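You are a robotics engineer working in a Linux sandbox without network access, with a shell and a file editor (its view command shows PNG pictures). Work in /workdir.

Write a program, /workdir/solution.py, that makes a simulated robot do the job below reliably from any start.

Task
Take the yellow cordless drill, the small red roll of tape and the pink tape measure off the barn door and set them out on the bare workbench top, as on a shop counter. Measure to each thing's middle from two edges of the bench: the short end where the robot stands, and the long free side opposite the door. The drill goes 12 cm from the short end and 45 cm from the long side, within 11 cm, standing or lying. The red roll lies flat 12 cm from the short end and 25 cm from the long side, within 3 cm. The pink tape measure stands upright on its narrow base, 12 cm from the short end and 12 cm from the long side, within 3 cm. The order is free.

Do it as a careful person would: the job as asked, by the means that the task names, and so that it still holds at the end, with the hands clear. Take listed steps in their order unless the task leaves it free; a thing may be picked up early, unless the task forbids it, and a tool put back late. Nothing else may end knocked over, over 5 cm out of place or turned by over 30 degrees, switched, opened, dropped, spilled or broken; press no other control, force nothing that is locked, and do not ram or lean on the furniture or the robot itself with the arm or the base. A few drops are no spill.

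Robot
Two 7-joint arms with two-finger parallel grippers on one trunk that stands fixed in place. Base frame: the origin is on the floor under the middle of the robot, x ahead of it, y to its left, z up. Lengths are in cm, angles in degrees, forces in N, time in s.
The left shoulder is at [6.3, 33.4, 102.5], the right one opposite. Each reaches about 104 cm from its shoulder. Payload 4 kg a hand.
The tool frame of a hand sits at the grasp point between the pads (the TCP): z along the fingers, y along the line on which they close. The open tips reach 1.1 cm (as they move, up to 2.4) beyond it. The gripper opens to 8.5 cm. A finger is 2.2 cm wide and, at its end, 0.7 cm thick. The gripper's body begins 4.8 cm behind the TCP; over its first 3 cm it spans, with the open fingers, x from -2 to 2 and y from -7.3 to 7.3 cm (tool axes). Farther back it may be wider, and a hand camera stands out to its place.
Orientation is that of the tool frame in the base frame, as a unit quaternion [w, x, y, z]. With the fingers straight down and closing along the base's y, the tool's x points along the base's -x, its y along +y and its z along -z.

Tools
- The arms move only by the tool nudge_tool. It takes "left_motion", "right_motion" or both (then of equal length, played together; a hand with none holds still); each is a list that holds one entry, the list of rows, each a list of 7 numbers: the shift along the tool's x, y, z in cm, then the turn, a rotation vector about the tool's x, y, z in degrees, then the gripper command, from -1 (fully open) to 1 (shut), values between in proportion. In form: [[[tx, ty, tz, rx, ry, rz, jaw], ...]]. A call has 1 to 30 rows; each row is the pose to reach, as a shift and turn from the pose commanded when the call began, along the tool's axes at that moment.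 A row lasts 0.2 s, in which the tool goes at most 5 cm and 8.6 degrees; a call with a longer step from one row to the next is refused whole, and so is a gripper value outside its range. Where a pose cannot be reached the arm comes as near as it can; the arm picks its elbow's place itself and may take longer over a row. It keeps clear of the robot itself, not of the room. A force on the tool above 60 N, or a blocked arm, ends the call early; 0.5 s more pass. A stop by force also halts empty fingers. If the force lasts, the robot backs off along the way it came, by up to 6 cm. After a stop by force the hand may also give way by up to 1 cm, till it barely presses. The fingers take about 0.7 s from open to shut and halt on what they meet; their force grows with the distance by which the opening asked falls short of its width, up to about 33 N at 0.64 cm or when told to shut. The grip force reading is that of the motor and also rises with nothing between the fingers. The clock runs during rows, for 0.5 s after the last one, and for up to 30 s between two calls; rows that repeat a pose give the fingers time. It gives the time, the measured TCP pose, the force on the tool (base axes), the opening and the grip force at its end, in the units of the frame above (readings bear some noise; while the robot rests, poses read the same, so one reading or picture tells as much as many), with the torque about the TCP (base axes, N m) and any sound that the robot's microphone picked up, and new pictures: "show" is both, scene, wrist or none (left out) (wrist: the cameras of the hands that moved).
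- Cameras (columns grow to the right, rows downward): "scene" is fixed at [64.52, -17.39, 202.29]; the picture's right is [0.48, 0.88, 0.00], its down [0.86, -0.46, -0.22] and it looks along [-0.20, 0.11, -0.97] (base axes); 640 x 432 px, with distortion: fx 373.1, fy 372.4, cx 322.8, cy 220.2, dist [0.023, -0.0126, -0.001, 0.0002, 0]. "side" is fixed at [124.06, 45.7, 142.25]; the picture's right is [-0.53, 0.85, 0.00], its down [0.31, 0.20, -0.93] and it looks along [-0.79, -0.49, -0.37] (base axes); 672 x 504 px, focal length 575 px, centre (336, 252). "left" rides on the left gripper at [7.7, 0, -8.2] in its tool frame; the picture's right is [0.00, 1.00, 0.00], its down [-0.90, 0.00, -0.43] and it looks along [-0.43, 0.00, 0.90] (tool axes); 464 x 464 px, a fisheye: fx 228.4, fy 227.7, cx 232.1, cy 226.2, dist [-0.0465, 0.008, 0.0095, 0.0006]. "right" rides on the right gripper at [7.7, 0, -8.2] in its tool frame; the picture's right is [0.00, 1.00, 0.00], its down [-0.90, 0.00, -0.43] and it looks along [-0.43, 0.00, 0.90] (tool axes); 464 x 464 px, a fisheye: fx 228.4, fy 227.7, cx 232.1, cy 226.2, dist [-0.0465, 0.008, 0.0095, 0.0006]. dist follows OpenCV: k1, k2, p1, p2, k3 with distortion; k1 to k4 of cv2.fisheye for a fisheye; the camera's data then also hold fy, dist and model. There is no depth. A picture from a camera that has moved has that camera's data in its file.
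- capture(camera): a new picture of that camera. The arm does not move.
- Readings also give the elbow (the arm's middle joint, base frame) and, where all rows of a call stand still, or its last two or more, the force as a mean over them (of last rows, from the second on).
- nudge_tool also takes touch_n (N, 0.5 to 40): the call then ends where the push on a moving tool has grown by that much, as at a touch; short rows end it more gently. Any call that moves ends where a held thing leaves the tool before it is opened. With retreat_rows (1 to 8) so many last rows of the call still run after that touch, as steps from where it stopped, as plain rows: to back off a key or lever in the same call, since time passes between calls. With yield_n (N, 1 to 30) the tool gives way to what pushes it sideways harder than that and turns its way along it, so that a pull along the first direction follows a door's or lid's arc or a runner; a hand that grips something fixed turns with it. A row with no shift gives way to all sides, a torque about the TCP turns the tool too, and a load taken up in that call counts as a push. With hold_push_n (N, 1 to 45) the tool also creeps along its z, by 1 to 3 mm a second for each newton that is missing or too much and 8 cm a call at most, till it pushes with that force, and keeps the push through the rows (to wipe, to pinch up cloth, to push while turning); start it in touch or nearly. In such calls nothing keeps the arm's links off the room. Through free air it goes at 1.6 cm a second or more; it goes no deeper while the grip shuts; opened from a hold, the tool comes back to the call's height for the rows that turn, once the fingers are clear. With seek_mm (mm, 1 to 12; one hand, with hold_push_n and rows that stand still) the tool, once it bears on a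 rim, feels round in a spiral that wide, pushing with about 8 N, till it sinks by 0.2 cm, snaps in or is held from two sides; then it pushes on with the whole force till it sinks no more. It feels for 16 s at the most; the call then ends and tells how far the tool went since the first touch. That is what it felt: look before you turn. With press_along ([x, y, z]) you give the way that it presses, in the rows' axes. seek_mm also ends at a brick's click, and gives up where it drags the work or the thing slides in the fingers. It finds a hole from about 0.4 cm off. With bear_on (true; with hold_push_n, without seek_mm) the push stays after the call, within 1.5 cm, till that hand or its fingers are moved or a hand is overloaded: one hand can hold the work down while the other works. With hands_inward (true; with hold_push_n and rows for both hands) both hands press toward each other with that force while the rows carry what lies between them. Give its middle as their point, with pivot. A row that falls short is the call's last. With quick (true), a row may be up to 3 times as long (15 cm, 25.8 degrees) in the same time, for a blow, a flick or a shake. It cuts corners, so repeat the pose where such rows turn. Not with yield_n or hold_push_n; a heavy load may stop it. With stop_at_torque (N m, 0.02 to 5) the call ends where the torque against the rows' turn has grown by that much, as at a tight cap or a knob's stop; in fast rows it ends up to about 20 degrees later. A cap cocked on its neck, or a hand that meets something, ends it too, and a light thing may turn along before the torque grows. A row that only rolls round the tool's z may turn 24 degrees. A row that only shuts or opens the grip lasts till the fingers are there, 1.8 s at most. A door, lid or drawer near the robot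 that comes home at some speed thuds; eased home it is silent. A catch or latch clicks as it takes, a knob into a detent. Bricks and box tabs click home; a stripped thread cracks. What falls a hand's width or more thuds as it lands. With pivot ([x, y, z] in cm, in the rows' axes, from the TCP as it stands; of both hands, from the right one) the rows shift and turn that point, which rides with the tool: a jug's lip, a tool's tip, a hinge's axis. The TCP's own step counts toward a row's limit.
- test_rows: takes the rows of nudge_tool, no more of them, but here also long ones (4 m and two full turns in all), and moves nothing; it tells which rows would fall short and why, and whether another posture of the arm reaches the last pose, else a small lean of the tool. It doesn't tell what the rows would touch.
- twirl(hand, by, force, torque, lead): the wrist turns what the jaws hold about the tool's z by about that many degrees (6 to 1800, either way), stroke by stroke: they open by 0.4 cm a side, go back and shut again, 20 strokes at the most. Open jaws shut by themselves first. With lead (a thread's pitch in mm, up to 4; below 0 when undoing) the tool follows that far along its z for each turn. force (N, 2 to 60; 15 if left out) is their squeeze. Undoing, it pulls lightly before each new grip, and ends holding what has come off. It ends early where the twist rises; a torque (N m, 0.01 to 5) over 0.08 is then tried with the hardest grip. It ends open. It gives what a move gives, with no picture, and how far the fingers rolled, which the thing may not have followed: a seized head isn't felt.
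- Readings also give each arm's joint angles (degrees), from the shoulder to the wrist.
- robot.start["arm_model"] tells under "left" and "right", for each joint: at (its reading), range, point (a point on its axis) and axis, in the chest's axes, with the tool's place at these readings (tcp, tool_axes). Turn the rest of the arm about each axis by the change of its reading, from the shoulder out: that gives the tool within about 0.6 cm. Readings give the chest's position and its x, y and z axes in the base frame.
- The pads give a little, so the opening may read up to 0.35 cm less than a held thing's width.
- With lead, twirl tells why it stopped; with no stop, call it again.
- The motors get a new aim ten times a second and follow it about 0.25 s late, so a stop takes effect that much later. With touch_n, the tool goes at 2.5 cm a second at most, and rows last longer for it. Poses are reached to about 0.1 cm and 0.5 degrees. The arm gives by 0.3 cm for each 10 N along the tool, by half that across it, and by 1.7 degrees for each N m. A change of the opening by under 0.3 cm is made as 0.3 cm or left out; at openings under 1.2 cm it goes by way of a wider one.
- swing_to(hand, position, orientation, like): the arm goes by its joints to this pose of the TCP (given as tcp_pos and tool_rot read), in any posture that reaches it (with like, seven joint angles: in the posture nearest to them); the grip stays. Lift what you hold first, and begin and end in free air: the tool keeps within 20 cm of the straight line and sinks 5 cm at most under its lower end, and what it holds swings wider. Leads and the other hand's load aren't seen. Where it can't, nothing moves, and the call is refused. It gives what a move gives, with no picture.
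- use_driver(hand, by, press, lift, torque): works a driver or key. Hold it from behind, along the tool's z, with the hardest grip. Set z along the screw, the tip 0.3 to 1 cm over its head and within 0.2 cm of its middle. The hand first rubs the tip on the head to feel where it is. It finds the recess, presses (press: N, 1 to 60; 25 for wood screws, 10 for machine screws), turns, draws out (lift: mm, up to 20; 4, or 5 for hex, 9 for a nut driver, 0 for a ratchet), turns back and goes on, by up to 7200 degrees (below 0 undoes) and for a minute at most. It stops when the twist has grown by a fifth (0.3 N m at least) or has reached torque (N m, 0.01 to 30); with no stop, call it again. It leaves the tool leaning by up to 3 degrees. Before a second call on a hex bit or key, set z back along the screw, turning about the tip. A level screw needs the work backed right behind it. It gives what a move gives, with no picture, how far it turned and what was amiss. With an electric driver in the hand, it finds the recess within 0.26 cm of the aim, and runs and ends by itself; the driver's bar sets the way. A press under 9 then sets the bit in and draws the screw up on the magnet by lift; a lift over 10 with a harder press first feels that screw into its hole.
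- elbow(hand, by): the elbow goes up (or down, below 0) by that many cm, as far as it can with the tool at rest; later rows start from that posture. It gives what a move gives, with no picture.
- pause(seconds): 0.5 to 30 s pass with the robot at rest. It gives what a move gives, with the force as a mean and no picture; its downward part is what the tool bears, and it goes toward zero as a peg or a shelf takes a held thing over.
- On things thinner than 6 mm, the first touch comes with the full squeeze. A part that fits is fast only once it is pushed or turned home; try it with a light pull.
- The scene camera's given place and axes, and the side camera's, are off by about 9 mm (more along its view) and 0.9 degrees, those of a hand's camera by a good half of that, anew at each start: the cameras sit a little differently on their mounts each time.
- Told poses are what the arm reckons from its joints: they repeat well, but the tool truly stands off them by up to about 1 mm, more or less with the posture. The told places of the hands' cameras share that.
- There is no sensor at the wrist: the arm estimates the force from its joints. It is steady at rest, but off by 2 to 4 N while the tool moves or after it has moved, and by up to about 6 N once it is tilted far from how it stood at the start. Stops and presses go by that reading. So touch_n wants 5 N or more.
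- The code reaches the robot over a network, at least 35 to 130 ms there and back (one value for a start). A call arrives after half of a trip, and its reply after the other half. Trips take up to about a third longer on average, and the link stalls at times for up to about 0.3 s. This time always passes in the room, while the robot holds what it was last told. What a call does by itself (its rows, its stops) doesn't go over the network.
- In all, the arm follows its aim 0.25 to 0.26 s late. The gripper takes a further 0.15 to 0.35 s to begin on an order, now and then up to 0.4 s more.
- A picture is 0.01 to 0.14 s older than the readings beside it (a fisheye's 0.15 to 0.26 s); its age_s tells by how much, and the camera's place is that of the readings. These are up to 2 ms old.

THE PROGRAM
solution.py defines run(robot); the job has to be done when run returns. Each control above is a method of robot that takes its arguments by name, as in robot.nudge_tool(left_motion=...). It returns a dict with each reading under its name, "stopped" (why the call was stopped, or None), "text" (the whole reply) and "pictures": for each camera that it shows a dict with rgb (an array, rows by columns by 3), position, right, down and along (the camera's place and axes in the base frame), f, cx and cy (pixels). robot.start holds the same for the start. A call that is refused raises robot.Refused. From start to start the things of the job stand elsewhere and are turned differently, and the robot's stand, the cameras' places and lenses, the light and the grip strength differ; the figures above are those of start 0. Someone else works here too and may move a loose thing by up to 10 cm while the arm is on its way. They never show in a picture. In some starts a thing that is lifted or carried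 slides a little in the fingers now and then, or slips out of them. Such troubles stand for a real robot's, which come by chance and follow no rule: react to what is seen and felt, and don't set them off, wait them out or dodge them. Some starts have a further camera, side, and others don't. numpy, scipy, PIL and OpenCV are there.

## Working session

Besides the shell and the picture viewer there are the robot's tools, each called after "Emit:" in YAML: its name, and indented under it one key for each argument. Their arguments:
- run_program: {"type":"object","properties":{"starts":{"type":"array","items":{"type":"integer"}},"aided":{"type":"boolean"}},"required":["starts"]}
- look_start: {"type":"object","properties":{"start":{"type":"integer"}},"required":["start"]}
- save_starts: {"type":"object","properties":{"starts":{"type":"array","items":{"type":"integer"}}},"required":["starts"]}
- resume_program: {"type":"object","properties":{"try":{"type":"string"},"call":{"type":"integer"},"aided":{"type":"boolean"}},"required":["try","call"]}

Start 0 reads:
time_s: 0.0
left_tcp_pos: [35.93, 11.06, 118.78]
left_tool_rot: [0.0, 0.0, 1.0, 0.0]
left_contact_force: [0.0, 0.0, 0.0]
left_torque: [0.0, 0.0, 0.0]
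left_gripper_width: 8.5
left_grasp_force: 0.1
left_joint angles: [35.5, 8.5, -0.7, 71.1, 0.1, 100.4, 143.8]
left_elbow: [11.41, 29.8, 144.1]
right_tcp_pos: [33.91, -16.31, 121.07]
right_tool_rot: [0.001, -0.001, 1.0, 0.0]
right_contact_force: [0.0, 0.0, 0.0]
right_torque: [0.0, 0.0, 0.0]
right_gripper_width: 8.5
right_grasp_force: 0.1
right_joint angles: [30.4, 2.6, -0.2, 73.6, 0.0, 103.7, 149.4]
right_elbow: [7.99, -32.5, 144.49]
chest position: [0.02, 0.02, 102.48]
chest axes: [[1.0, 0.0004, 0.0], [-0.0004, 1.0, 0.0], [0.0, 0.0, 1.0]]
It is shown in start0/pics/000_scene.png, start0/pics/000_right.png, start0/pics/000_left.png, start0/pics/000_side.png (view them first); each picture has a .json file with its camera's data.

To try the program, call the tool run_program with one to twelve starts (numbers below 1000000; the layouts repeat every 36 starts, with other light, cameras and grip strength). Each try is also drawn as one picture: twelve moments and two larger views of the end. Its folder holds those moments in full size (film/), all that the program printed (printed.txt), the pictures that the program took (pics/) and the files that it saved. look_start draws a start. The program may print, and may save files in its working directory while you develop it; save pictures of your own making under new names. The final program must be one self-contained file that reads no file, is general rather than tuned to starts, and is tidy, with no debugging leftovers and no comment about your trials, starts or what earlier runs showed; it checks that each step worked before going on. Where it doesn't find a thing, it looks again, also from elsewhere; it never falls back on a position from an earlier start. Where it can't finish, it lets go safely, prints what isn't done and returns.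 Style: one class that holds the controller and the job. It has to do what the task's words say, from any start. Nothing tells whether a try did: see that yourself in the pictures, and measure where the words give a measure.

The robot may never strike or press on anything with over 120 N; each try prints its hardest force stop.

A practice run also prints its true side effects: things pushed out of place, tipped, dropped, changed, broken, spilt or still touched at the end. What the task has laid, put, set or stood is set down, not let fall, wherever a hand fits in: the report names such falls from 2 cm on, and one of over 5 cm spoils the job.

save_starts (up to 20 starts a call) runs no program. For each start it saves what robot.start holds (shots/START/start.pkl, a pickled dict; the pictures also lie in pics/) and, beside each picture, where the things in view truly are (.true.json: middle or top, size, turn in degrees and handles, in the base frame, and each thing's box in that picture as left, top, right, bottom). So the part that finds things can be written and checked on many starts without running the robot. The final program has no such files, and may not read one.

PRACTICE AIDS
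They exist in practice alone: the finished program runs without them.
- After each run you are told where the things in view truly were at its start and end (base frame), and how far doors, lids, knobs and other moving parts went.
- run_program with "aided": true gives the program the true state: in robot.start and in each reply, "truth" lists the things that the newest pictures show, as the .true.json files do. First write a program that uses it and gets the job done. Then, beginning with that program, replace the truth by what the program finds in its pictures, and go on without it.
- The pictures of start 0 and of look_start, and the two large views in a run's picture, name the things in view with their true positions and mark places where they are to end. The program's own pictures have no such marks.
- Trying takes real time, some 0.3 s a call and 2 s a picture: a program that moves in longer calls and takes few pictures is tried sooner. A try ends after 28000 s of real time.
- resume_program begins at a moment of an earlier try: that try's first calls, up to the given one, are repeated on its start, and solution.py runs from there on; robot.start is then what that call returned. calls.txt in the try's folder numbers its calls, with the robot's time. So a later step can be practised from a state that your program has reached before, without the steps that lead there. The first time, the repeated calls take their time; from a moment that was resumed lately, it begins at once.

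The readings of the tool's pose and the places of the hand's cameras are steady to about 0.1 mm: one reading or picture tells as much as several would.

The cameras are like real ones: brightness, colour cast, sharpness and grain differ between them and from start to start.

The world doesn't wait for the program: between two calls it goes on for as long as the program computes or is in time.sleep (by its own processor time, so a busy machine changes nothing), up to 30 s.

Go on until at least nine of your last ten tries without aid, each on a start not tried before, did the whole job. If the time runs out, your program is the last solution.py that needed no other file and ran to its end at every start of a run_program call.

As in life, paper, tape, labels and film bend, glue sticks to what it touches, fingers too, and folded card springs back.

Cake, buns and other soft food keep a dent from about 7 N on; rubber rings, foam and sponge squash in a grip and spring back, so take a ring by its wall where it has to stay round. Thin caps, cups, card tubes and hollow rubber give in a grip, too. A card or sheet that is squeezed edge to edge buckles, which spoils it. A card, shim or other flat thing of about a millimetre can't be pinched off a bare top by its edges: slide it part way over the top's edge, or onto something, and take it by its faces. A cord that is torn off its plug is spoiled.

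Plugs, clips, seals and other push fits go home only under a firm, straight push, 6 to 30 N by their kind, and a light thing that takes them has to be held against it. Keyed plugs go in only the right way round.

```bash
cd /workdir; ls -laR . | head -60; cat start0/pics/*.json; nproc; free -g; python3 -c "import numpy, scipy, cv2, sys; print(sys.version, numpy.__version__, scipy.__version__, cv2.__version__)"
```

```text
.:
total 16
drwxr-xr-x  4 agent agent 4096 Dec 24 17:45 .
drwxr-xr-x 22 root  root  4096 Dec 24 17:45 ..
drwxr-xr-x  2 agent agent 4096 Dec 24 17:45 pics
drwxr-xr-x  3 agent agent 4096 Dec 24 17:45 start0

./pics:
total 8
drwxr-xr-x 2 agent agent 4096 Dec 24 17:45 .
drwxr-xr-x 4 agent agent 4096 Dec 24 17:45 ..

./start0:
total 12
drwxr-xr-x 3 agent agent 4096 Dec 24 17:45 .
drwxr-xr-x 4 agent agent 4096 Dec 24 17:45 ..
drwxr-xr-x 2 agent agent 4096 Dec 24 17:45 pics

./start0/pics:
total 1440
drwxr-xr-x 2 agent agent   4096 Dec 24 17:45 .
drwxr-xr-x 3 agent agent   4096 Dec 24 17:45 ..
-rw-r--r-- 1 agent agent    264 Jan  1  1970 000_left.json
-rw-r--r-- 1 agent agent 265531 Jan  1  1970 000_left.png
-rw-r--r-- 1 agent agent    265 Jan  1  1970 000_right.json
-rw-r--r-- 1 agent agent 284403 Jan  1  1970 000_right.png
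-rw-r--r-- 1 agent agent    273 Jan  1  1970 000_scene.json
-rw-r--r-- 1 agent agent 408194 Jan  1  1970 000_scene.png
-rw-r--r-- 1 agent agent    195 Jan  1  1970 000_side.json
-rw-r--r-- 1 agent agent 486055 Jan  1  1970 000_side.png
{"position": [28.27, 11.07, 126.93], "right": [-0.0024, 1.0, 0.0006], "down": [0.9028, 0.0019, 0.43], "along": [0.43, 0.0016, -0.9028], "f": 228.4, "cx": 232.1, "cy": 226.2, "fy": 227.7, "dist": [-0.0465, 0.008, 0.0095, 0.0006], "model": "fisheye", "age_s": 0.224}{"position": [26.32, -16.4, 129.18], "right": [-0.0037, 1.0, 0.0009], "down": [0.9023, 0.003, 0.431], "along": [0.431, 0.0025, -0.9024], "f": 228.4, "cx": 232.1, "cy": 226.2, "fy": 227.7, "dist": [-0.0465, 0.008, 0.0095, 0.0006], "model": "fisheye", "age_s": 0.203}{"position": [64.52, -17.39, 202.29], "right": [0.4753, 0.8798, 0.0], "down": [0.8573, -0.4631, -0.2248], "along": [-0.1978, 0.1069, -0.9744], "f": 373.1, "cx": 322.8, "cy": 220.2, "fy": 372.4, "dist": [0.023, -0.0126, -0.001, 0.0002, 0], "model": "radial", "age_s": 0.121}{"position": [124.06, 45.7, 142.25], "right": [-0.5324, 0.8465, 0.0], "down": [0.314, 0.1975, -0.9287], "along": [-0.7861, -0.4944, -0.3709], "f": 574.7, "cx": 336.0, "cy": 252.0, "age_s": 0.121}2
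               total        used        free      shared  buff/cache   available
Mem:               3           0           3           0           0           3
Swap:              0           0           0
3.13.15 (main, Aug  5 2026, 12:25:43) [GCC 15.3.0] 2.3.5 1.16.1 4.12.0
```

View /workdir/start0/pics/000_scene.png

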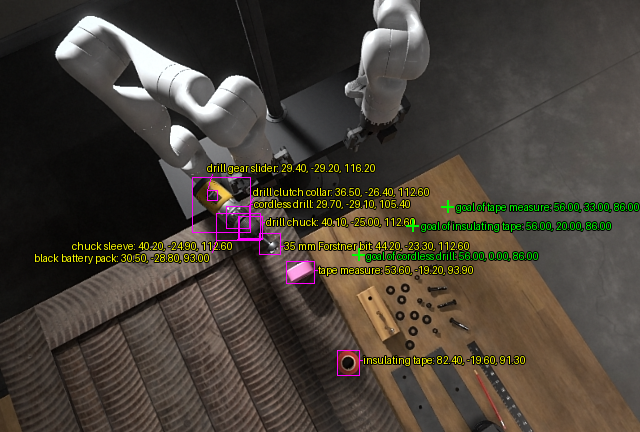

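View /workdir/start0/pics/000_right.png

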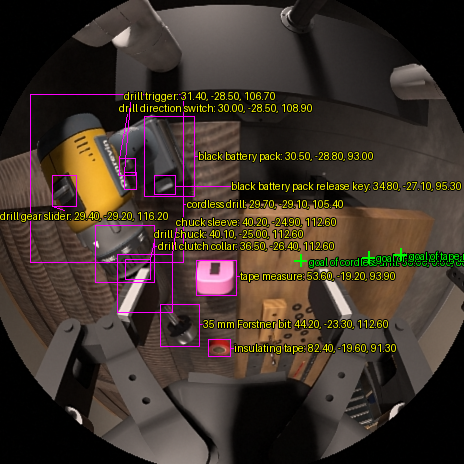

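View /workdir/start0/pics/000_left.png

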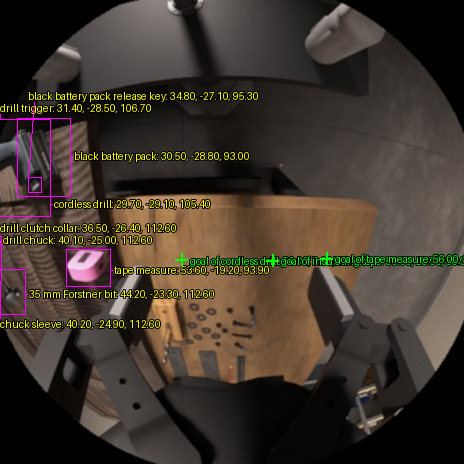

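View /workdir/start0/pics/000_side.png

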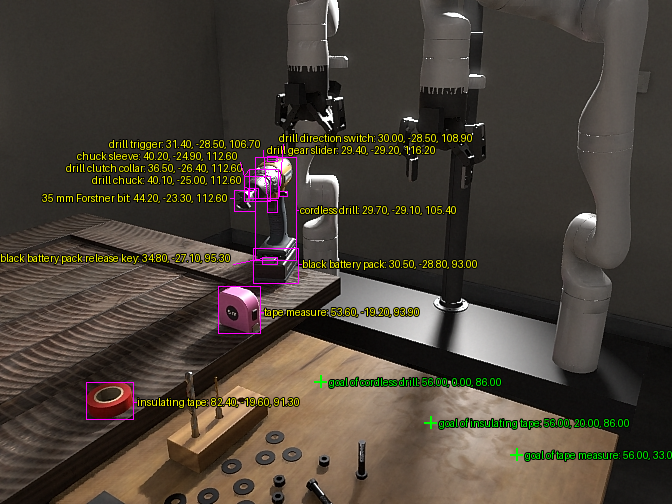

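Emit:
save_starts:
  starts: [0,1,2,3,4,5,6,7,8,9,10,11,12,13,14,15,16,17,18,19]

```text
shots/0: start.pkl, pics/000_scene.true.json, pics/000_right.true.json, pics/000_left.true.json, pics/000_side.true.json
shots/1: start.pkl, pics/000_scene.true.json, pics/000_right.true.json, pics/000_left.true.json, pics/000_side.true.json
shots/2: start.pkl, pics/000_scene.true.json, pics/000_right.true.json, pics/000_left.true.json, pics/000_side.true.json
shots/3: start.pkl, pics/000_scene.true.json, pics/000_right.true.json, pics/000_left.true.json, pics/000_side.true.json
shots/4: start.pkl, pics/000_scene.true.json, pics/000_right.true.json, pics/000_left.true.json, pics/000_side.true.json
shots/5: start.pkl, pics/000_scene.true.json, pics/000_right.true.json, pics/000_left.true.json, pics/000_side.true.json
shots/6: start.pkl, pics/000_scene.true.json, pics/000_right.true.json, pics/000_left.true.json, pics/000_side.true.json
shots/7: start.pkl, pics/000_scene.true.json, pics/000_right.true.json, pics/000_left.true.json, pics/000_side.true.json
shots/8: start.pkl, pics/000_scene.true.json, pics/000_right.true.json, pics/000_left.true.json, pics/000_side.true.json
shots/9: start.pkl, pics/000_scene.true.json, pics/000_right.true.json, pics/000_left.true.json, pics/000_side.true.json
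shots/10: start.pkl, pics/000_scene.true.json, pics/000_right.true.json, pics/000_left.true.json, pics/000_side.true.json
start 11: the simulator could not run this start; take another
shots/12: start.pkl, pics/000_scene.true.json, pics/000_right.true.json, pics/000_left.true.json, pics/000_side.true.json
shots/13: start.pkl, pics/000_scene.true.json, pics/000_right.true.json, pics/000_left.true.json, pics/000_side.true.json
shots/14: start.pkl, pics/000_scene.true.json, pics/000_right.true.json, pics/000_left.true.json, pics/000_side.true.json
shots/15: start.pkl, pics/000_scene.true.json, pics/000_right.true.json, pics/000_left.true.json, pics/000_side.true.json
shots/16: start.pkl, pics/000_scene.true.json, pics/000_right.true.json, pics/000_left.true.json, pics/000_side.true.json
shots/17: start.pkl, pics/000_scene.true.json, pics/000_right.true.json, pics/000_left.true.json, pics/000_side.true.json
shots/18: start.pkl, pics/000_scene.true.json, pics/000_right.true.json, pics/000_left.true.json, pics/000_side.true.json
shots/19: start.pkl, pics/000_scene.true.json, pics/000_right.true.json, pics/000_left.true.json, pics/000_side.true.json
```

```bash
cd /workdir; ls -R shots/0 shots/1; cat shots/0/pics/000_scene.true.json; echo; python3 -c "
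import pickle
s=pickle.load(open('shots/0/start.pkl','rb'))
for k,v in s.items():
    if k=='pictures':
        for c,p in v.items(): print(c,{a:(b.shape if hasattr(b,'shape') and a=='rgb' else b) for a,b in p.items()})
    else: print(k,repr(v))
"
```

```text
shots/0:
pics
start.pkl

shots/0/pics:
000_left.json
000_left.png
000_left.true.json
000_right.json
000_right.png
000_right.true.json
000_scene.json
000_scene.png
000_scene.true.json
000_side.json
000_side.png
000_side.true.json

shots/1:
pics
start.pkl

shots/1/pics:
000_left.json
000_left.png
000_left.true.json
000_right.json
000_right.png
000_right.true.json
000_scene.json
000_scene.png
000_scene.true.json
000_side.json
000_side.png
000_side.true.json
{"time_s": 0.0, "things": [{"name": "cordless drill", "centre": [29.7, -29.1, 105.4], "size": [6.8, 21.0, 11.7], "yaw": 112.0, "tilt": 90, "foot_top_z": [94.8, 115.9], "handles": [[27.6, -29.9, 101.8]], "box": [192, 177, 250, 232]}, {"name": "insulating tape", "centre": [82.4, -19.6, 91.3], "size": [6.2, 6.2, 1.9], "yaw": -145.0, "tilt": 0, "foot_top_z": [90.4, 92.3], "box": [337, 350, 359, 375]}, {"name": "tape measure", "centre": [53.6, -19.2, 93.9], "size": [7.6, 3.8, 7.0], "yaw": 90.0, "tilt": 0, "foot_top_z": [90.4, 97.4], "box": [286, 261, 314, 283]}, {"name": "drill clutch collar", "centre": [36.5, -26.4, 112.6], "handles": [[36.8, -26.3, 112.6]], "moves": "turns", "axis": [0.93, 0.37, 0.0], "pivot": [36.6, -26.4, 112.6], "now": 0.0, "shut_open": [0.0, 240.0], "box": [226, 206, 249, 228]}, {"name": "drill chuck", "centre": [40.1, -25.0, 112.6], "moves": "turns", "axis": [0.93, 0.37, 0.0], "pivot": [37.9, -25.9, 112.6], "now": -0.0, "shut_open": [0.0, 360.0], "box": [238, 216, 262, 238]}, {"name": "chuck sleeve", "centre": [40.2, -24.9, 112.6], "handles": [[39.8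, -25.1, 112.6]], "moves": "turns", "axis": [0.93, 0.37, 0.0], "pivot": [40.3, -24.9, 112.6], "now": 0.0, "shut_open": [0.0, 180.0], "box": [239, 216, 262, 239]}, {"name": "drill gear slider", "centre": [29.4, -29.2, 116.2], "handles": [[29.4, -29.2, 116.5]], "moves": "slides", "axis": [0.93, 0.37, 0.0], "now": 0.0, "shut_open": [0.0, 1.2], "box": [207, 190, 217, 200]}, {"name": "35 mm Forstner bit", "centre": [44.2, -23.3, 112.6], "size": [3.5, 3.5, 8.8], "yaw": 112.0, "tilt": 90, "foot_top_z": [110.9, 114.4], "box": [259, 233, 280, 254]}, {"name": "drill direction switch", "centre": [30.0, -28.5, 108.9], "handles": [[31.0, -30.9, 108.9], [29.0, -26.0, 108.9]], "moves": "slides", "axis": [-0.37, 0.93, 0.0], "now": 0.5, "shut_open": [-0.5, 0.5]}, {"name": "drill trigger", "centre": [31.4, -28.5, 106.7], "handles": [[32.1, -28.2, 106.7]], "moves": "slides", "axis": [-0.93, -0.37, 0.0], "now": -0.0, "shut_open": [0.0, 0.9]}, {"name": "black battery pack release key", "centre": [34.8, -27.1, 95.3], "handles": [[34.9, -27.0, 95.7]], "moves": "turns", "axis": [-0.37, 0.93, 0.0], "pivot": [32.3, -28.1, 95.0], "now": -0.0, "shut_open": [0.0, 9.0]}, {"name": "black battery pack", "centre": [30.5, -28.8, 93.0], "size": [7.4, 5.2, 11.3], "yaw": 112.0, "tilt": 90, "foot_top_z": [90.4, 95.5], "box": [216, 213, 260, 240]}]}
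stopped None
text 'time_s: 0.0\nleft_tcp_pos: [35.93, 11.06, 118.78]\nleft_tool_rot: [0.0, 0.0, 1.0, 0.0]\nleft_contact_force: [0.0, 0.0, 0.0]\nleft_torque: [0.0, 0.0, 0.0]\nleft_gripper_width: 8.5\nleft_grasp_force: 0.1\nleft_joint angles: [35.5, 8.5, -0.7, 71.1, 0.1, 100.4, 143.8]\nleft_elbow: [11.41, 29.8, 144.1]\nright_tcp_pos: [33.91, -16.31, 121.07]\nright_tool_rot: [0.001, -0.001, 1.0, 0.0]\nright_contact_force: [0.0, 0.0, 0.0]\nright_torque: [0.0, 0.0, 0.0]\nright_gripper_width: 8.5\nright_grasp_force: 0.1\nright_joint angles: [30.4, 2.6, -0.2, 73.6, 0.0, 103.7, 149.4]\nright_elbow: [7.99, -32.5, 144.49]\nchest position: [0.02, 0.02, 102.48]\nchest axes: [[1.0, 0.0004, 0.0], [-0.0004, 1.0, 0.0], [0.0, 0.0, 1.0]]'
time_s 0.0
left_tcp_pos [35.93, 11.06, 118.78]
left_tool_rot [0.0, 0.0, 1.0, 0.0]
left_contact_force [0.0, 0.0, 0.0]
left_torque [0.0, 0.0, 0.0]
left_gripper_width 8.5
left_grasp_force 0.1
left_joint angles [35.5, 8.5, -0.7, 71.1, 0.1, 100.4, 143.8]
left_elbow [11.41, 29.8, 144.1]
right_tcp_pos [33.91, -16.31, 121.07]
right_tool_rot [0.001, -0.001, 1.0, 0.0]
right_contact_force [0.0, 0.0, 0.0]
right_torque [0.0, 0.0, 0.0]
right_gripper_width 8.5
right_grasp_force 0.1
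right_joint angles [30.4, 2.6, -0.2, 73.6, 0.0, 103.7, 149.4]
right_elbow [7.99, -32.5, 144.49]
chest position [0.02, 0.02, 102.48]
chest axes [[1.0, 0.0004, 0.0], [-0.0004, 1.0, 0.0], [0.0, 0.0, 1.0]]
scene {'position': array([ 64.52, -17.39, 202.29]), 'right': array([0.4753, 0.8798, 0.    ]), 'down': array([ 0.8573, -0.4631, -0.2248]), 'along': array([-0.1978,  0.1069, -0.9744]), 'f': 373.1, 'cx': 322.8, 'cy': 220.2, 'fy': 372.4, 'dist': array([ 0.023 , -0.0126, -0.001 ,  0.0002,  0.    ]), 'model': 'radial', 'age_s': 0.121, 'rgb': (432, 640, 3)}
right {'position': array([ 26.32, -16.4 , 129.18]), 'right': array([-3.7e-03,  1.0e+00,  9.0e-04]), 'down': array([0.9023, 0.003 , 0.431 ]), 'along': array([ 0.431 ,  0.0025, -0.9024]), 'f': 228.4, 'cx': 232.1, 'cy': 226.2, 'fy': 227.7, 'dist': array([-0.0465,  0.008 ,  0.0095,  0.0006]), 'model': 'fisheye', 'age_s': 0.203, 'rgb': (464, 464, 3)}
left {'position': array([ 28.27,  11.07, 126.93]), 'right': array([-2.4e-03,  1.0e+00,  6.0e-04]), 'down': array([0.9028, 0.0019, 0.43  ]), 'along': array([ 0.43  ,  0.0016, -0.9028]), 'f': 228.4, 'cx': 232.1, 'cy': 226.2, 'fy': 227.7, 'dist': array([-0.0465,  0.008 ,  0.0095,  0.0006]), 'model': 'fisheye', 'age_s': 0.224, 'rgb': (464, 464, 3)}
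side {'position': array([124.06,  45.7 , 142.25]), 'right': array([-0.5324,  0.8465,  0.    ]), 'down': array([ 0.314 ,  0.1975, -0.9287]), 'along': array([-0.7861, -0.4944, -0.3709]), 'f': 574.7, 'cx': 336.0, 'cy': 252.0, 'age_s': 0.121, 'rgb': (504, 672, 3)}
arm_model {'left': {'at': [35.46, 8.51, -0.72, 71.13, 0.1, 100.36, 143.82], 'range': [[-175.0, 175.0], [-126.0, 126.0], [-175.0, 175.0], [2.0, 145.0], [-175.0, 175.0], [-117.0, 117.0], [-175.0, 175.0]], 'point': [[6.0, 33.0, -12.84], [6.31, 33.44, 0.0], [9.22, 32.15, 20.81], [11.38, 29.83, 41.61], [27.56, 17.22, 45.36], [35.96, 11.06, 47.27], [35.95, 11.04, 30.52]], 'axis': [[0.0, 0.0, -1.0], [0.5801, 0.8146, 0.0], [0.1205, -0.0858, 0.989], [0.5902, 0.8073, -0.0019], [0.7943, -0.5803, 0.1799], [0.5899, 0.8074, -0.0002], [-0.0001, -0.0002, -1.0]], 'slides': [False, False, False, False, False, False, False], 'tcp': [35.95, 11.04, 16.32], 'tool_axes': [[-1.0, -0.0004, 0.0001], [-0.0004, 1.0, -0.0002], [-0.0001, -0.0002, -1.0]]}, 'right': {'at': [30.45, 2.64, -0.25, 73.55, 0.04, 103.74, 149.41], 'range': [[-175.0, 175.0], [-126.0, 126.0], [-175.0, 175.0], [2.0, 145.0], [-175.0, 175.0], [-117.0, 117.0], [-175.0, 175.0]], 'point': [[6.0, -33.0, -12.84], [6.27, -33.46, 0.0], [7.43, -33.52, 21.02], [7.94, -32.48, 42.03], [25.02, -21.6, 47.0], [33.86, -16.34, 49.53], [33.87, -16.32, 32.79]], 'axis': [[0.0, 0.0, 1.0], [-0.5067, 0.8621, 0.0], [-0.0398, -0.0234, -0.9989], [-0.5104, 0.8599, 0.0002], [-0.8351, -0.4957, -0.2386], [-0.5103, 0.86, -0.0004], [-0.0013, -0.0002, 1.0]], 'slides': [False, False, False, False, False, False, False], 'tcp': [33.89, -16.31, 18.58], 'tool_axes': [[-1.0, -0.0016, -0.0013], [-0.0016, 1.0, 0.0002], [0.0013, 0.0002, -1.0]]}}
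```

Emit:
save_starts:
  starts: [20,21,22,23]

```text
shots/20: start.pkl, pics/000_scene.true.json, pics/000_right.true.json, pics/000_left.true.json, pics/000_side.true.json
shots/21: start.pkl, pics/000_scene.true.json, pics/000_right.true.json, pics/000_left.true.json, pics/000_side.true.json
shots/22: start.pkl, pics/000_scene.true.json, pics/000_right.true.json, pics/000_left.true.json, pics/000_side.true.json
shots/23: start.pkl, pics/000_scene.true.json, pics/000_right.true.json, pics/000_left.true.json, pics/000_side.true.json
```

```bash
cd /workdir; mkdir -p tmp; python3 -c "
import pickle,json,glob,os
import numpy as np
for i in range(24):
    if not os.path.exists(f'shots/{i}'): continue
    s=pickle.load(open(f'shots/{i}/start.pkl','rb'))
    T={}
    for f in glob.glob(f'shots/{i}/pics/*.true.json'):
        for t in json.load(open(f))['things']: T[t['name']]=t
    print(i, list(s['pictures']), 'L',s['left_tcp_pos'],'R',s['right_tcp_pos'], s['chest position'], s['pictures']['scene']['position'])
    for n in ['cordless drill','black battery pack','insulating tape','tape measure']:
        t=T.get(n); print('    ',n, t and (t['centre'],t['size'],t['yaw'],t['tilt'],t['foot_top_z']))
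    print('    ',[n for n in T if n not in ['cordless drill','black battery pack','insulating tape','tape measure'] and 'drill ' not in n])
"
python3 -c "
import pickle,os,cv2,numpy as np
ids=[i for i in range(24) if os.path.exists(f'shots/{i}')]
for k in range(0,len(ids),6):
    ims=[]
    for i in ids[k:k+6]:
        s=pickle.load(open(f'shots/{i}/start.pkl','rb'))
        im=cv2.resize(s['pictures']['scene']['rgb'],(640,432)).copy()
        cv2.putText(im,str(i),(5,25),0,0.9,(255,255,0),2)
        ims.append(im)
    while len(ims)<6: ims.append(np.zeros_like(ims[0]))
    M=np.vstack([np.hstack(ims[:3]),np.hstack(ims[3:])])
    cv2.imwrite(f'tmp/scene{k//6}.png',M[...,::-1])
"
```

```text
0 ['scene', 'right', 'left', 'side'] L [35.93, 11.06, 118.78] R [33.91, -16.31, 121.07] [0.02, 0.02, 102.48] [ 64.52 -17.39 202.29]
     cordless drill ([29.7, -29.1, 105.4], [6.8, 21.0, 11.7], 112.0, 90, [94.8, 115.9])
     black battery pack ([30.5, -28.8, 93.0], [7.4, 5.2, 11.3], 112.0, 90, [90.4, 95.5])
     insulating tape ([82.4, -19.6, 91.3], [6.2, 6.2, 1.9], -145.0, 0, [90.4, 92.3])
     tape measure ([53.6, -19.2, 93.9], [7.6, 3.8, 7.0], 90.0, 0, [90.4, 97.4])
     ['chuck sleeve', '35 mm Forstner bit', 'black battery pack release key']
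1 ['scene', 'right', 'left', 'side'] L [45.94, -1.52, 116.37] R [6.46, -67.93, 116.36] [-0.01, -0.02, 102.48] [ 47.39 -27.8  201.6 ]
     cordless drill ([7.5, -55.8, 105.4], [6.8, 21.0, 11.7], 67.0, 90, [94.8, 115.9])
     black battery pack ([8.3, -56.1, 93.0], [7.4, 5.2, 11.3], 67.0, 90, [90.4, 95.5])
     insulating tape ([38.8, -80.3, 91.3], [6.2, 6.2, 1.9], -15.0, 0, [90.4, 92.3])
     tape measure ([54.3, -86.7, 93.9], [7.6, 3.8, 7.0], 45.0, 0, [90.4, 97.4])
     ['workbench top', 'chuck sleeve', '35 mm Forstner bit', 'black battery pack release key']
2 ['scene', 'right', 'left', 'side'] L [37.07, 6.39, 116.42] R [28.66, -24.34, 123.88] [0.01, 0.0, 102.47] [ 60.08  22.51 192.86]
     cordless drill ([39.8, -44.1, 105.4], [6.8, 21.0, 11.7], 112.0, 90, [94.8, 115.9])
     black battery pack ([40.5, -43.8, 93.0], [7.4, 5.2, 11.3], 112.0, 90, [90.4, 95.5])
     insulating tape ([66.5, -39.7, 91.3], [6.2, 6.2, 1.9], -152.0, 0, [90.4, 92.3])
     tape measure ([79.8, -36.1, 93.9], [7.6, 3.8, 7.0], 90.0, 0, [90.4, 97.4])
     ['chuck sleeve', '35 mm Forstner bit', 'black battery pack release key']
3 ['scene', 'right', 'left', 'side'] L [36.44, 9.29, 116.36] R [32.27, -19.35, 120.6] [0.01, -0.01, 102.49] [ 70.83  11.04 193.99]
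     cordless drill ([34.7, -34.1, 105.4], [6.8, 21.0, 11.7], 112.0, 90, [94.8, 115.9])
     black battery pack ([35.5, -33.8, 93.0], [7.4, 5.2, 11.3], 112.0, 90, [90.4, 95.5])
     insulating tape ([52.7, -24.8, 91.3], [6.2, 6.2, 1.9], 57.0, 0, [90.4, 92.3])
     tape measure ([76.1, -24.8, 93.9], [7.6, 3.8, 7.0], 90.0, 0, [90.4, 97.4])
     ['chuck sleeve', '35 mm Forstner bit', 'black battery pack release key']
4 ['scene', 'right', 'left', 'side'] L [33.71, 16.66, 123.71] R [34.33, -15.44, 116.4] [-0.0, 0.01, 102.48] [ 66.15   1.07 198.5 ]
     cordless drill ([29.7, -29.2, 105.4], [6.8, 21.0, 11.7], 113.0, 90, [94.8, 115.9])
     black battery pack ([30.5, -28.9, 93.0], [7.4, 5.2, 11.3], 113.0, 90, [90.4, 95.5])
     insulating tape ([57.5, -17.9, 91.3], [6.2, 6.2, 1.9], -78.0, 0, [90.4, 92.3])
     tape measure ([76.2, -18.5, 93.9], [7.6, 3.8, 7.0], 90.0, 0, [90.4, 97.4])
     ['workbench top', 'chuck sleeve', '35 mm Forstner bit', 'black battery pack release key']
5 ['scene', 'right', 'left', 'side'] L [36.35, 9.58, 116.34] R [44.66, -31.0, 116.28] [0.0, -0.01, 102.48] [ 48.55  10.37 199.34]
     cordless drill ([34.7, -34.2, 105.4], [6.8, 21.0, 11.7], 109.0, 90, [94.8, 115.9])
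     black battery pack ([35.5, -34.0, 93.0], [7.4, 5.2, 11.3], 109.0, 90, [90.4, 95.5])
     insulating tape ([56.4, -30.7, 91.3], [6.2, 6.2, 1.9], 126.0, 0, [90.4, 92.3])
     tape measure ([70.6, -29.6, 93.9], [7.6, 3.8, 7.0], 90.0, 0, [90.4, 97.4])
     ['workbench top', 'chuck sleeve', '35 mm Forstner bit', 'black battery pack release key']
6 ['scene', 'right', 'left', 'side'] L [35.7, 11.84, 118.42] R [35.11, -13.61, 116.4] [-0.0, -0.02, 102.46] [ 73.63 -27.   202.08]
     cordless drill ([29.7, -28.7, 105.4], [6.8, 21.0, 11.7], 108.0, 90, [94.8, 115.9])
     black battery pack ([30.5, -28.4, 93.0], [7.4, 5.2, 11.3], 108.0, 90, [90.4, 95.5])
     insulating tape ([49.3, -20.5, 91.3], [6.2, 6.2, 1.9], 150.0, 0, [90.4, 92.3])
     tape measure ([92.0, -23.8, 93.9], [7.6, 3.8, 7.0], 90.0, 0, [90.4, 97.4])
     ['chuck sleeve', '35 mm Forstner bit', 'black battery pack release key']
7 ['scene', 'right', 'left', 'side'] L [45.68, -5.49, 116.36] R [6.85, -67.98, 118.56] [-0.0, -0.0, 102.49] [ 66.81 -25.17 201.47]
     cordless drill ([4.0, -52.2, 105.4], [6.8, 21.0, 11.7], 67.0, 90, [94.8, 115.9])
     black battery pack ([4.7, -52.6, 93.0], [7.4, 5.2, 11.3], 67.0, 90, [90.4, 95.5])
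     insulating tape ([27.1, -68.0, 91.3], [6.2, 6.2, 1.9], -171.0, 0, [90.4, 92.3])
     tape measure ([47.1, -90.9, 93.9], [7.6, 3.8, 7.0], 45.0, 0, [90.4, 97.4])
     ['workbench top', 'chuck sleeve', '35 mm Forstner bit', 'black battery pack release key']
8 ['scene', 'right', 'left', 'side'] L [45.97, 2.49, 116.37] R [38.35, -25.38, 116.34] [0.0, 0.03, 102.48] [ 60.93  -9.61 204.76]
     cordless drill ([39.8, -44.1, 105.4], [6.8, 21.0, 11.7], 112.0, 90, [94.8, 115.9])
     black battery pack ([40.5, -43.8, 93.0], [7.4, 5.2, 11.3], 112.0, 90, [90.4, 95.5])
     insulating tape ([63.0, -34.1, 91.3], [6.2, 6.2, 1.9], 166.0, 0, [90.4, 92.3])
     tape measure ([87.3, -39.8, 93.9], [7.6, 3.8, 7.0], 90.0, 0, [90.4, 97.4])
     ['workbench top', 'chuck sleeve', '35 mm Forstner bit', 'black battery pack release key', 'hex bolt']
9 ['scene', 'right', 'left', 'side'] L [34.62, 14.74, 116.38] R [32.69, -18.67, 125.67] [-0.01, -0.0, 102.48] [ 78.87 -19.99 202.93]
     cordless drill ([34.7, -29.1, 105.4], [6.8, 21.0, 11.7], 112.0, 90, [94.8, 115.9])
     black battery pack ([35.5, -28.8, 93.0], [7.4, 5.2, 11.3], 112.0, 90, [90.4, 95.5])
     insulating tape ([66.4, -19.0, 91.3], [6.2, 6.2, 1.9], -155.0, 0, [90.4, 92.3])
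     tape measure ([94.6, -24.7, 93.9], [7.6, 3.8, 7.0], 90.0, 0, [90.4, 97.4])
     ['workbench top', 'chuck sleeve', '35 mm Forstner bit', 'black battery pack release key']
10 ['scene', 'right', 'left', 'side'] L [36.51, 9.1, 116.37] R [31.13, -21.16, 123.33] [-0.01, 0.0, 102.47] [ 76.99   4.36 202.13]
     cordless drill ([34.7, -34.1, 105.4], [6.8, 21.0, 11.7], 112.0, 90, [94.8, 115.9])
     black battery pack ([35.5, -33.8, 93.0], [7.4, 5.2, 11.3], 112.0, 90, [90.4, 95.5])
     insulating tape ([68.4, -23.5, 91.3], [6.2, 6.2, 1.9], -82.0, 0, [90.4, 92.3])
     tape measure ([92.1, -25.3, 93.9], [7.6, 3.8, 7.0], 90.0, 0, [90.4, 97.4])
     ['chuck sleeve', '35 mm Forstner bit', 'black battery pack release key']
12 ['scene', 'right', 'left', 'side'] L [36.5, 9.16, 116.38] R [28.59, -24.4, 125.57] [-0.01, -0.0, 102.47] [ 66.12   5.76 201.45]
     cordless drill ([39.8, -39.1, 105.4], [6.8, 21.0, 11.7], 112.0, 90, [94.8, 115.9])
     black battery pack ([40.5, -38.8, 93.0], [7.4, 5.2, 11.3], 112.0, 90, [90.4, 95.5])
     insulating tape ([57.3, -27.9, 91.3], [6.2, 6.2, 1.9], 75.0, 0, [90.4, 92.3])
     tape measure ([81.6, -36.2, 93.9], [7.6, 3.8, 7.0], 90.0, 0, [90.4, 97.4])
     ['chuck sleeve', '35 mm Forstner bit', 'black battery pack release key']
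13 ['scene', 'right', 'left', 'side'] L [35.16, 13.48, 116.36] R [33.91, -16.32, 120.79] [0.0, -0.0, 102.48] [ 73.41 -14.56 200.14]
     cordless drill ([39.7, -29.1, 105.4], [6.8, 21.0, 11.7], 112.0, 90, [94.8, 115.9])
     black battery pack ([40.5, -28.8, 93.0], [7.4, 5.2, 11.3], 112.0, 90, [90.4, 95.5])
     insulating tape ([73.5, -18.9, 91.3], [6.2, 6.2, 1.9], 152.0, 0, [90.4, 92.3])
     tape measure ([89.1, -23.3, 93.9], [7.6, 3.8, 7.0], 90.0, 0, [90.4, 97.4])
     ['workbench top', 'chuck sleeve', '35 mm Forstner bit', 'black battery pack release key']
14 ['scene', 'right', 'left', 'side'] L [45.96, 1.66, 116.35] R [32.23, -32.8, 124.32] [-0.0, -0.01, 102.48] [ 56.73  10.22 202.28]
     cordless drill ([34.8, -44.1, 105.4], [6.8, 21.0, 11.7], 112.0, 90, [94.8, 115.9])
     black battery pack ([35.5, -43.8, 93.0], [7.4, 5.2, 11.3], 112.0, 90, [90.4, 95.5])
     insulating tape ([73.4, -40.6, 91.3], [6.2, 6.2, 1.9], 24.0, 0, [90.4, 92.3])
     tape measure ([82.9, -39.2, 93.9], [7.6, 3.8, 7.0], 90.0, 0, [90.4, 97.4])
     ['workbench top', 'chuck sleeve', '35 mm Forstner bit', 'black battery pack release key', 'hex bolt', 'hex nut']
15 ['scene', 'right', 'left', 'side'] L [34.53, 14.92, 120.65] R [41.72, -19.32, 116.38] [-0.01, 0.0, 102.48] [ 49.89  21.57 204.37]
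     cordless drill ([34.7, -29.1, 105.4], [6.8, 21.0, 11.7], 112.0, 90, [94.8, 115.9])
     black battery pack ([35.5, -28.8, 93.0], [7.4, 5.2, 11.3], 112.0, 90, [90.4, 95.5])
     insulating tape ([54.3, -24.6, 91.3], [6.2, 6.2, 1.9], 160.0, 0, [90.4, 92.3])
     tape measure ([93.2, -21.5, 93.9], [7.6, 3.8, 7.0], 90.0, 0, [90.4, 97.4])
     ['workbench top', 'chuck sleeve', '35 mm Forstner bit', 'black battery pack release key']
16 ['scene', 'right', 'left', 'side'] L [35.8, 11.52, 116.36] R [40.76, -21.33, 116.37] [0.01, 0.0, 102.5] [ 73.13 -38.97 195.63]
     cordless drill ([39.7, -39.1, 105.4], [6.8, 21.0, 11.7], 112.0, 90, [94.8, 115.9])
     black battery pack ([40.5, -38.8, 93.0], [7.4, 5.2, 11.3], 112.0, 90, [90.4, 95.5])
     insulating tape ([76.5, -30.5, 91.3], [6.2, 6.2, 1.9], 92.0, 0, [90.4, 92.3])
     tape measure ([91.9, -27.7, 93.9], [7.6, 3.8, 7.0], 90.0, 0, [90.4, 97.4])
     ['chuck sleeve', '35 mm Forstner bit', 'black battery pack release key']
17 ['scene', 'right', 'left', 'side'] L [35.61, 12.07, 116.35] R [34.65, -14.61, 116.39] [-0.01, 0.01, 102.49] [ 42.96 -15.94 196.82]
     cordless drill ([39.8, -29.1, 105.4], [6.8, 21.0, 11.7], 112.0, 90, [94.8, 115.9])
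     black battery pack ([40.5, -28.8, 93.0], [7.4, 5.2, 11.3], 112.0, 90, [90.4, 95.5])
     insulating tape ([57.3, -23.1, 91.3], [6.2, 6.2, 1.9], 77.0, 0, [90.4, 92.3])
     tape measure ([70.8, -25.1, 93.9], [7.6, 3.8, 7.0], 90.0, 0, [90.4, 97.4])
     ['workbench top', 'chuck sleeve', '35 mm Forstner bit', 'black battery pack release key']
18 ['scene', 'right', 'left', 'side'] L [36.9, 7.11, 116.36] R [33.4, -17.27, 123.29] [-0.0, 0.0, 102.48] [ 89.78 -16.79 228.17]
     cordless drill ([34.8, -34.1, 105.4], [6.8, 21.0, 11.7], 112.0, 90, [94.8, 115.9])
     black battery pack ([35.5, -33.8, 93.0], [7.4, 5.2, 11.3], 112.0, 90, [90.4, 95.5])
     insulating tape ([74.1, -28.1, 91.3], [6.2, 6.2, 1.9], -30.0, 0, [90.4, 92.3])
     tape measure ([81.8, -24.4, 93.9], [7.6, 3.8, 7.0], 90.0, 0, [90.4, 97.4])
     ['chuck sleeve', '35 mm Forstner bit', 'black battery pack release key']
19 ['scene', 'right', 'left', 'side'] L [36.34, 9.69, 116.35] R [33.49, -17.16, 121.71] [-0.01, 0.01, 102.48] [ 86.53 -24.18 197.2 ]
     cordless drill ([39.8, -34.1, 105.4], [6.8, 21.0, 11.7], 112.0, 90, [94.8, 115.9])
     black battery pack ([40.5, -33.8, 93.0], [7.4, 5.2, 11.3], 112.0, 90, [90.4, 95.5])
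     insulating tape ([69.6, -24.5, 91.3], [6.2, 6.2, 1.9], -108.0, 0, [90.4, 92.3])
     tape measure ([91.3, -29.0, 93.9], [7.6, 3.8, 7.0], 90.0, 0, [90.4, 97.4])
     ['chuck sleeve', '35 mm Forstner bit', 'black battery pack release key']
20 ['scene', 'right', 'left', 'side'] L [34.88, 14.06, 120.52] R [41.82, -19.11, 116.34] [0.01, 0.01, 102.45] [ 83.62   1.1  197.33]
     cordless drill ([34.8, -29.1, 105.4], [6.8, 21.0, 11.7], 112.0, 90, [94.8, 115.9])
     black battery pack ([35.5, -28.8, 93.0], [7.4, 5.2, 11.3], 112.0, 90, [90.4, 95.5])
     insulating tape ([69.9, -18.7, 91.3], [6.2, 6.2, 1.9], -58.0, 0, [90.4, 92.3])
     tape measure ([86.3, -21.6, 93.9], [7.6, 3.8, 7.0], 90.0, 0, [90.4, 97.4])
     ['chuck sleeve', '35 mm Forstner bit', 'black battery pack release key']
21 ['scene', 'right', 'left', 'side'] L [36.61, 8.58, 116.33] R [39.68, -23.16, 116.37] [-0.02, 0.01, 102.49] [ 73.42 -17.92 202.47]
     cordless drill ([39.7, -34.1, 105.4], [6.8, 21.0, 11.7], 112.0, 90, [94.8, 115.9])
     black battery pack ([40.5, -33.8, 93.0], [7.4, 5.2, 11.3], 112.0, 90, [90.4, 95.5])
     insulating tape ([74.6, -29.5, 91.3], [6.2, 6.2, 1.9], 119.0, 0, [90.4, 92.3])
     tape measure ([93.1, -27.8, 93.9], [7.6, 3.8, 7.0], 90.0, 0, [90.4, 97.4])
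     ['chuck sleeve', '35 mm Forstner bit', 'black battery pack release key']
22 ['scene', 'right', 'left', 'side'] L [35.58, 12.12, 116.35] R [32.7, -18.59, 126.13] [0.01, 0.0, 102.47] [ 65.02 -30.02 202.21]
     cordless drill ([34.7, -29.1, 105.4], [6.8, 21.0, 11.7], 112.0, 90, [94.8, 115.9])
     black battery pack ([35.5, -28.8, 93.0], [7.4, 5.2, 11.3], 112.0, 90, [90.4, 95.5])
     insulating tape ([62.4, -21.5, 91.3], [6.2, 6.2, 1.9], -93.0, 0, [90.4, 92.3])
     tape measure ([95.9, -22.4, 93.9], [7.6, 3.8, 7.0], 90.0, 0, [90.4, 97.4])
     ['workbench top', 'chuck sleeve', '35 mm Forstner bit', 'black battery pack release key']
23 ['scene', 'right', 'left', 'side'] L [36.44, 9.41, 116.36] R [32.13, -19.56, 123.94] [0.02, -0.01, 102.48] [ 50.74   9.31 204.22]
     cordless drill ([30.1, -34.2, 105.4], [6.8, 21.0, 11.7], 112.0, 90, [94.8, 115.9])
     black battery pack ([30.9, -33.9, 93.0], [7.4, 5.2, 11.3], 112.0, 90, [90.4, 95.5])
     insulating tape ([56.6, -30.1, 91.3], [6.2, 6.2, 1.9], -88.0, 0, [90.4, 92.3])
     tape measure ([78.4, -30.0, 93.9], [7.6, 3.8, 7.0], 90.0, 0, [90.4, 97.4])
     ['workbench top', 'chuck sleeve', '35 mm Forstner bit', 'black battery pack release key', 'hex bolt']
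```

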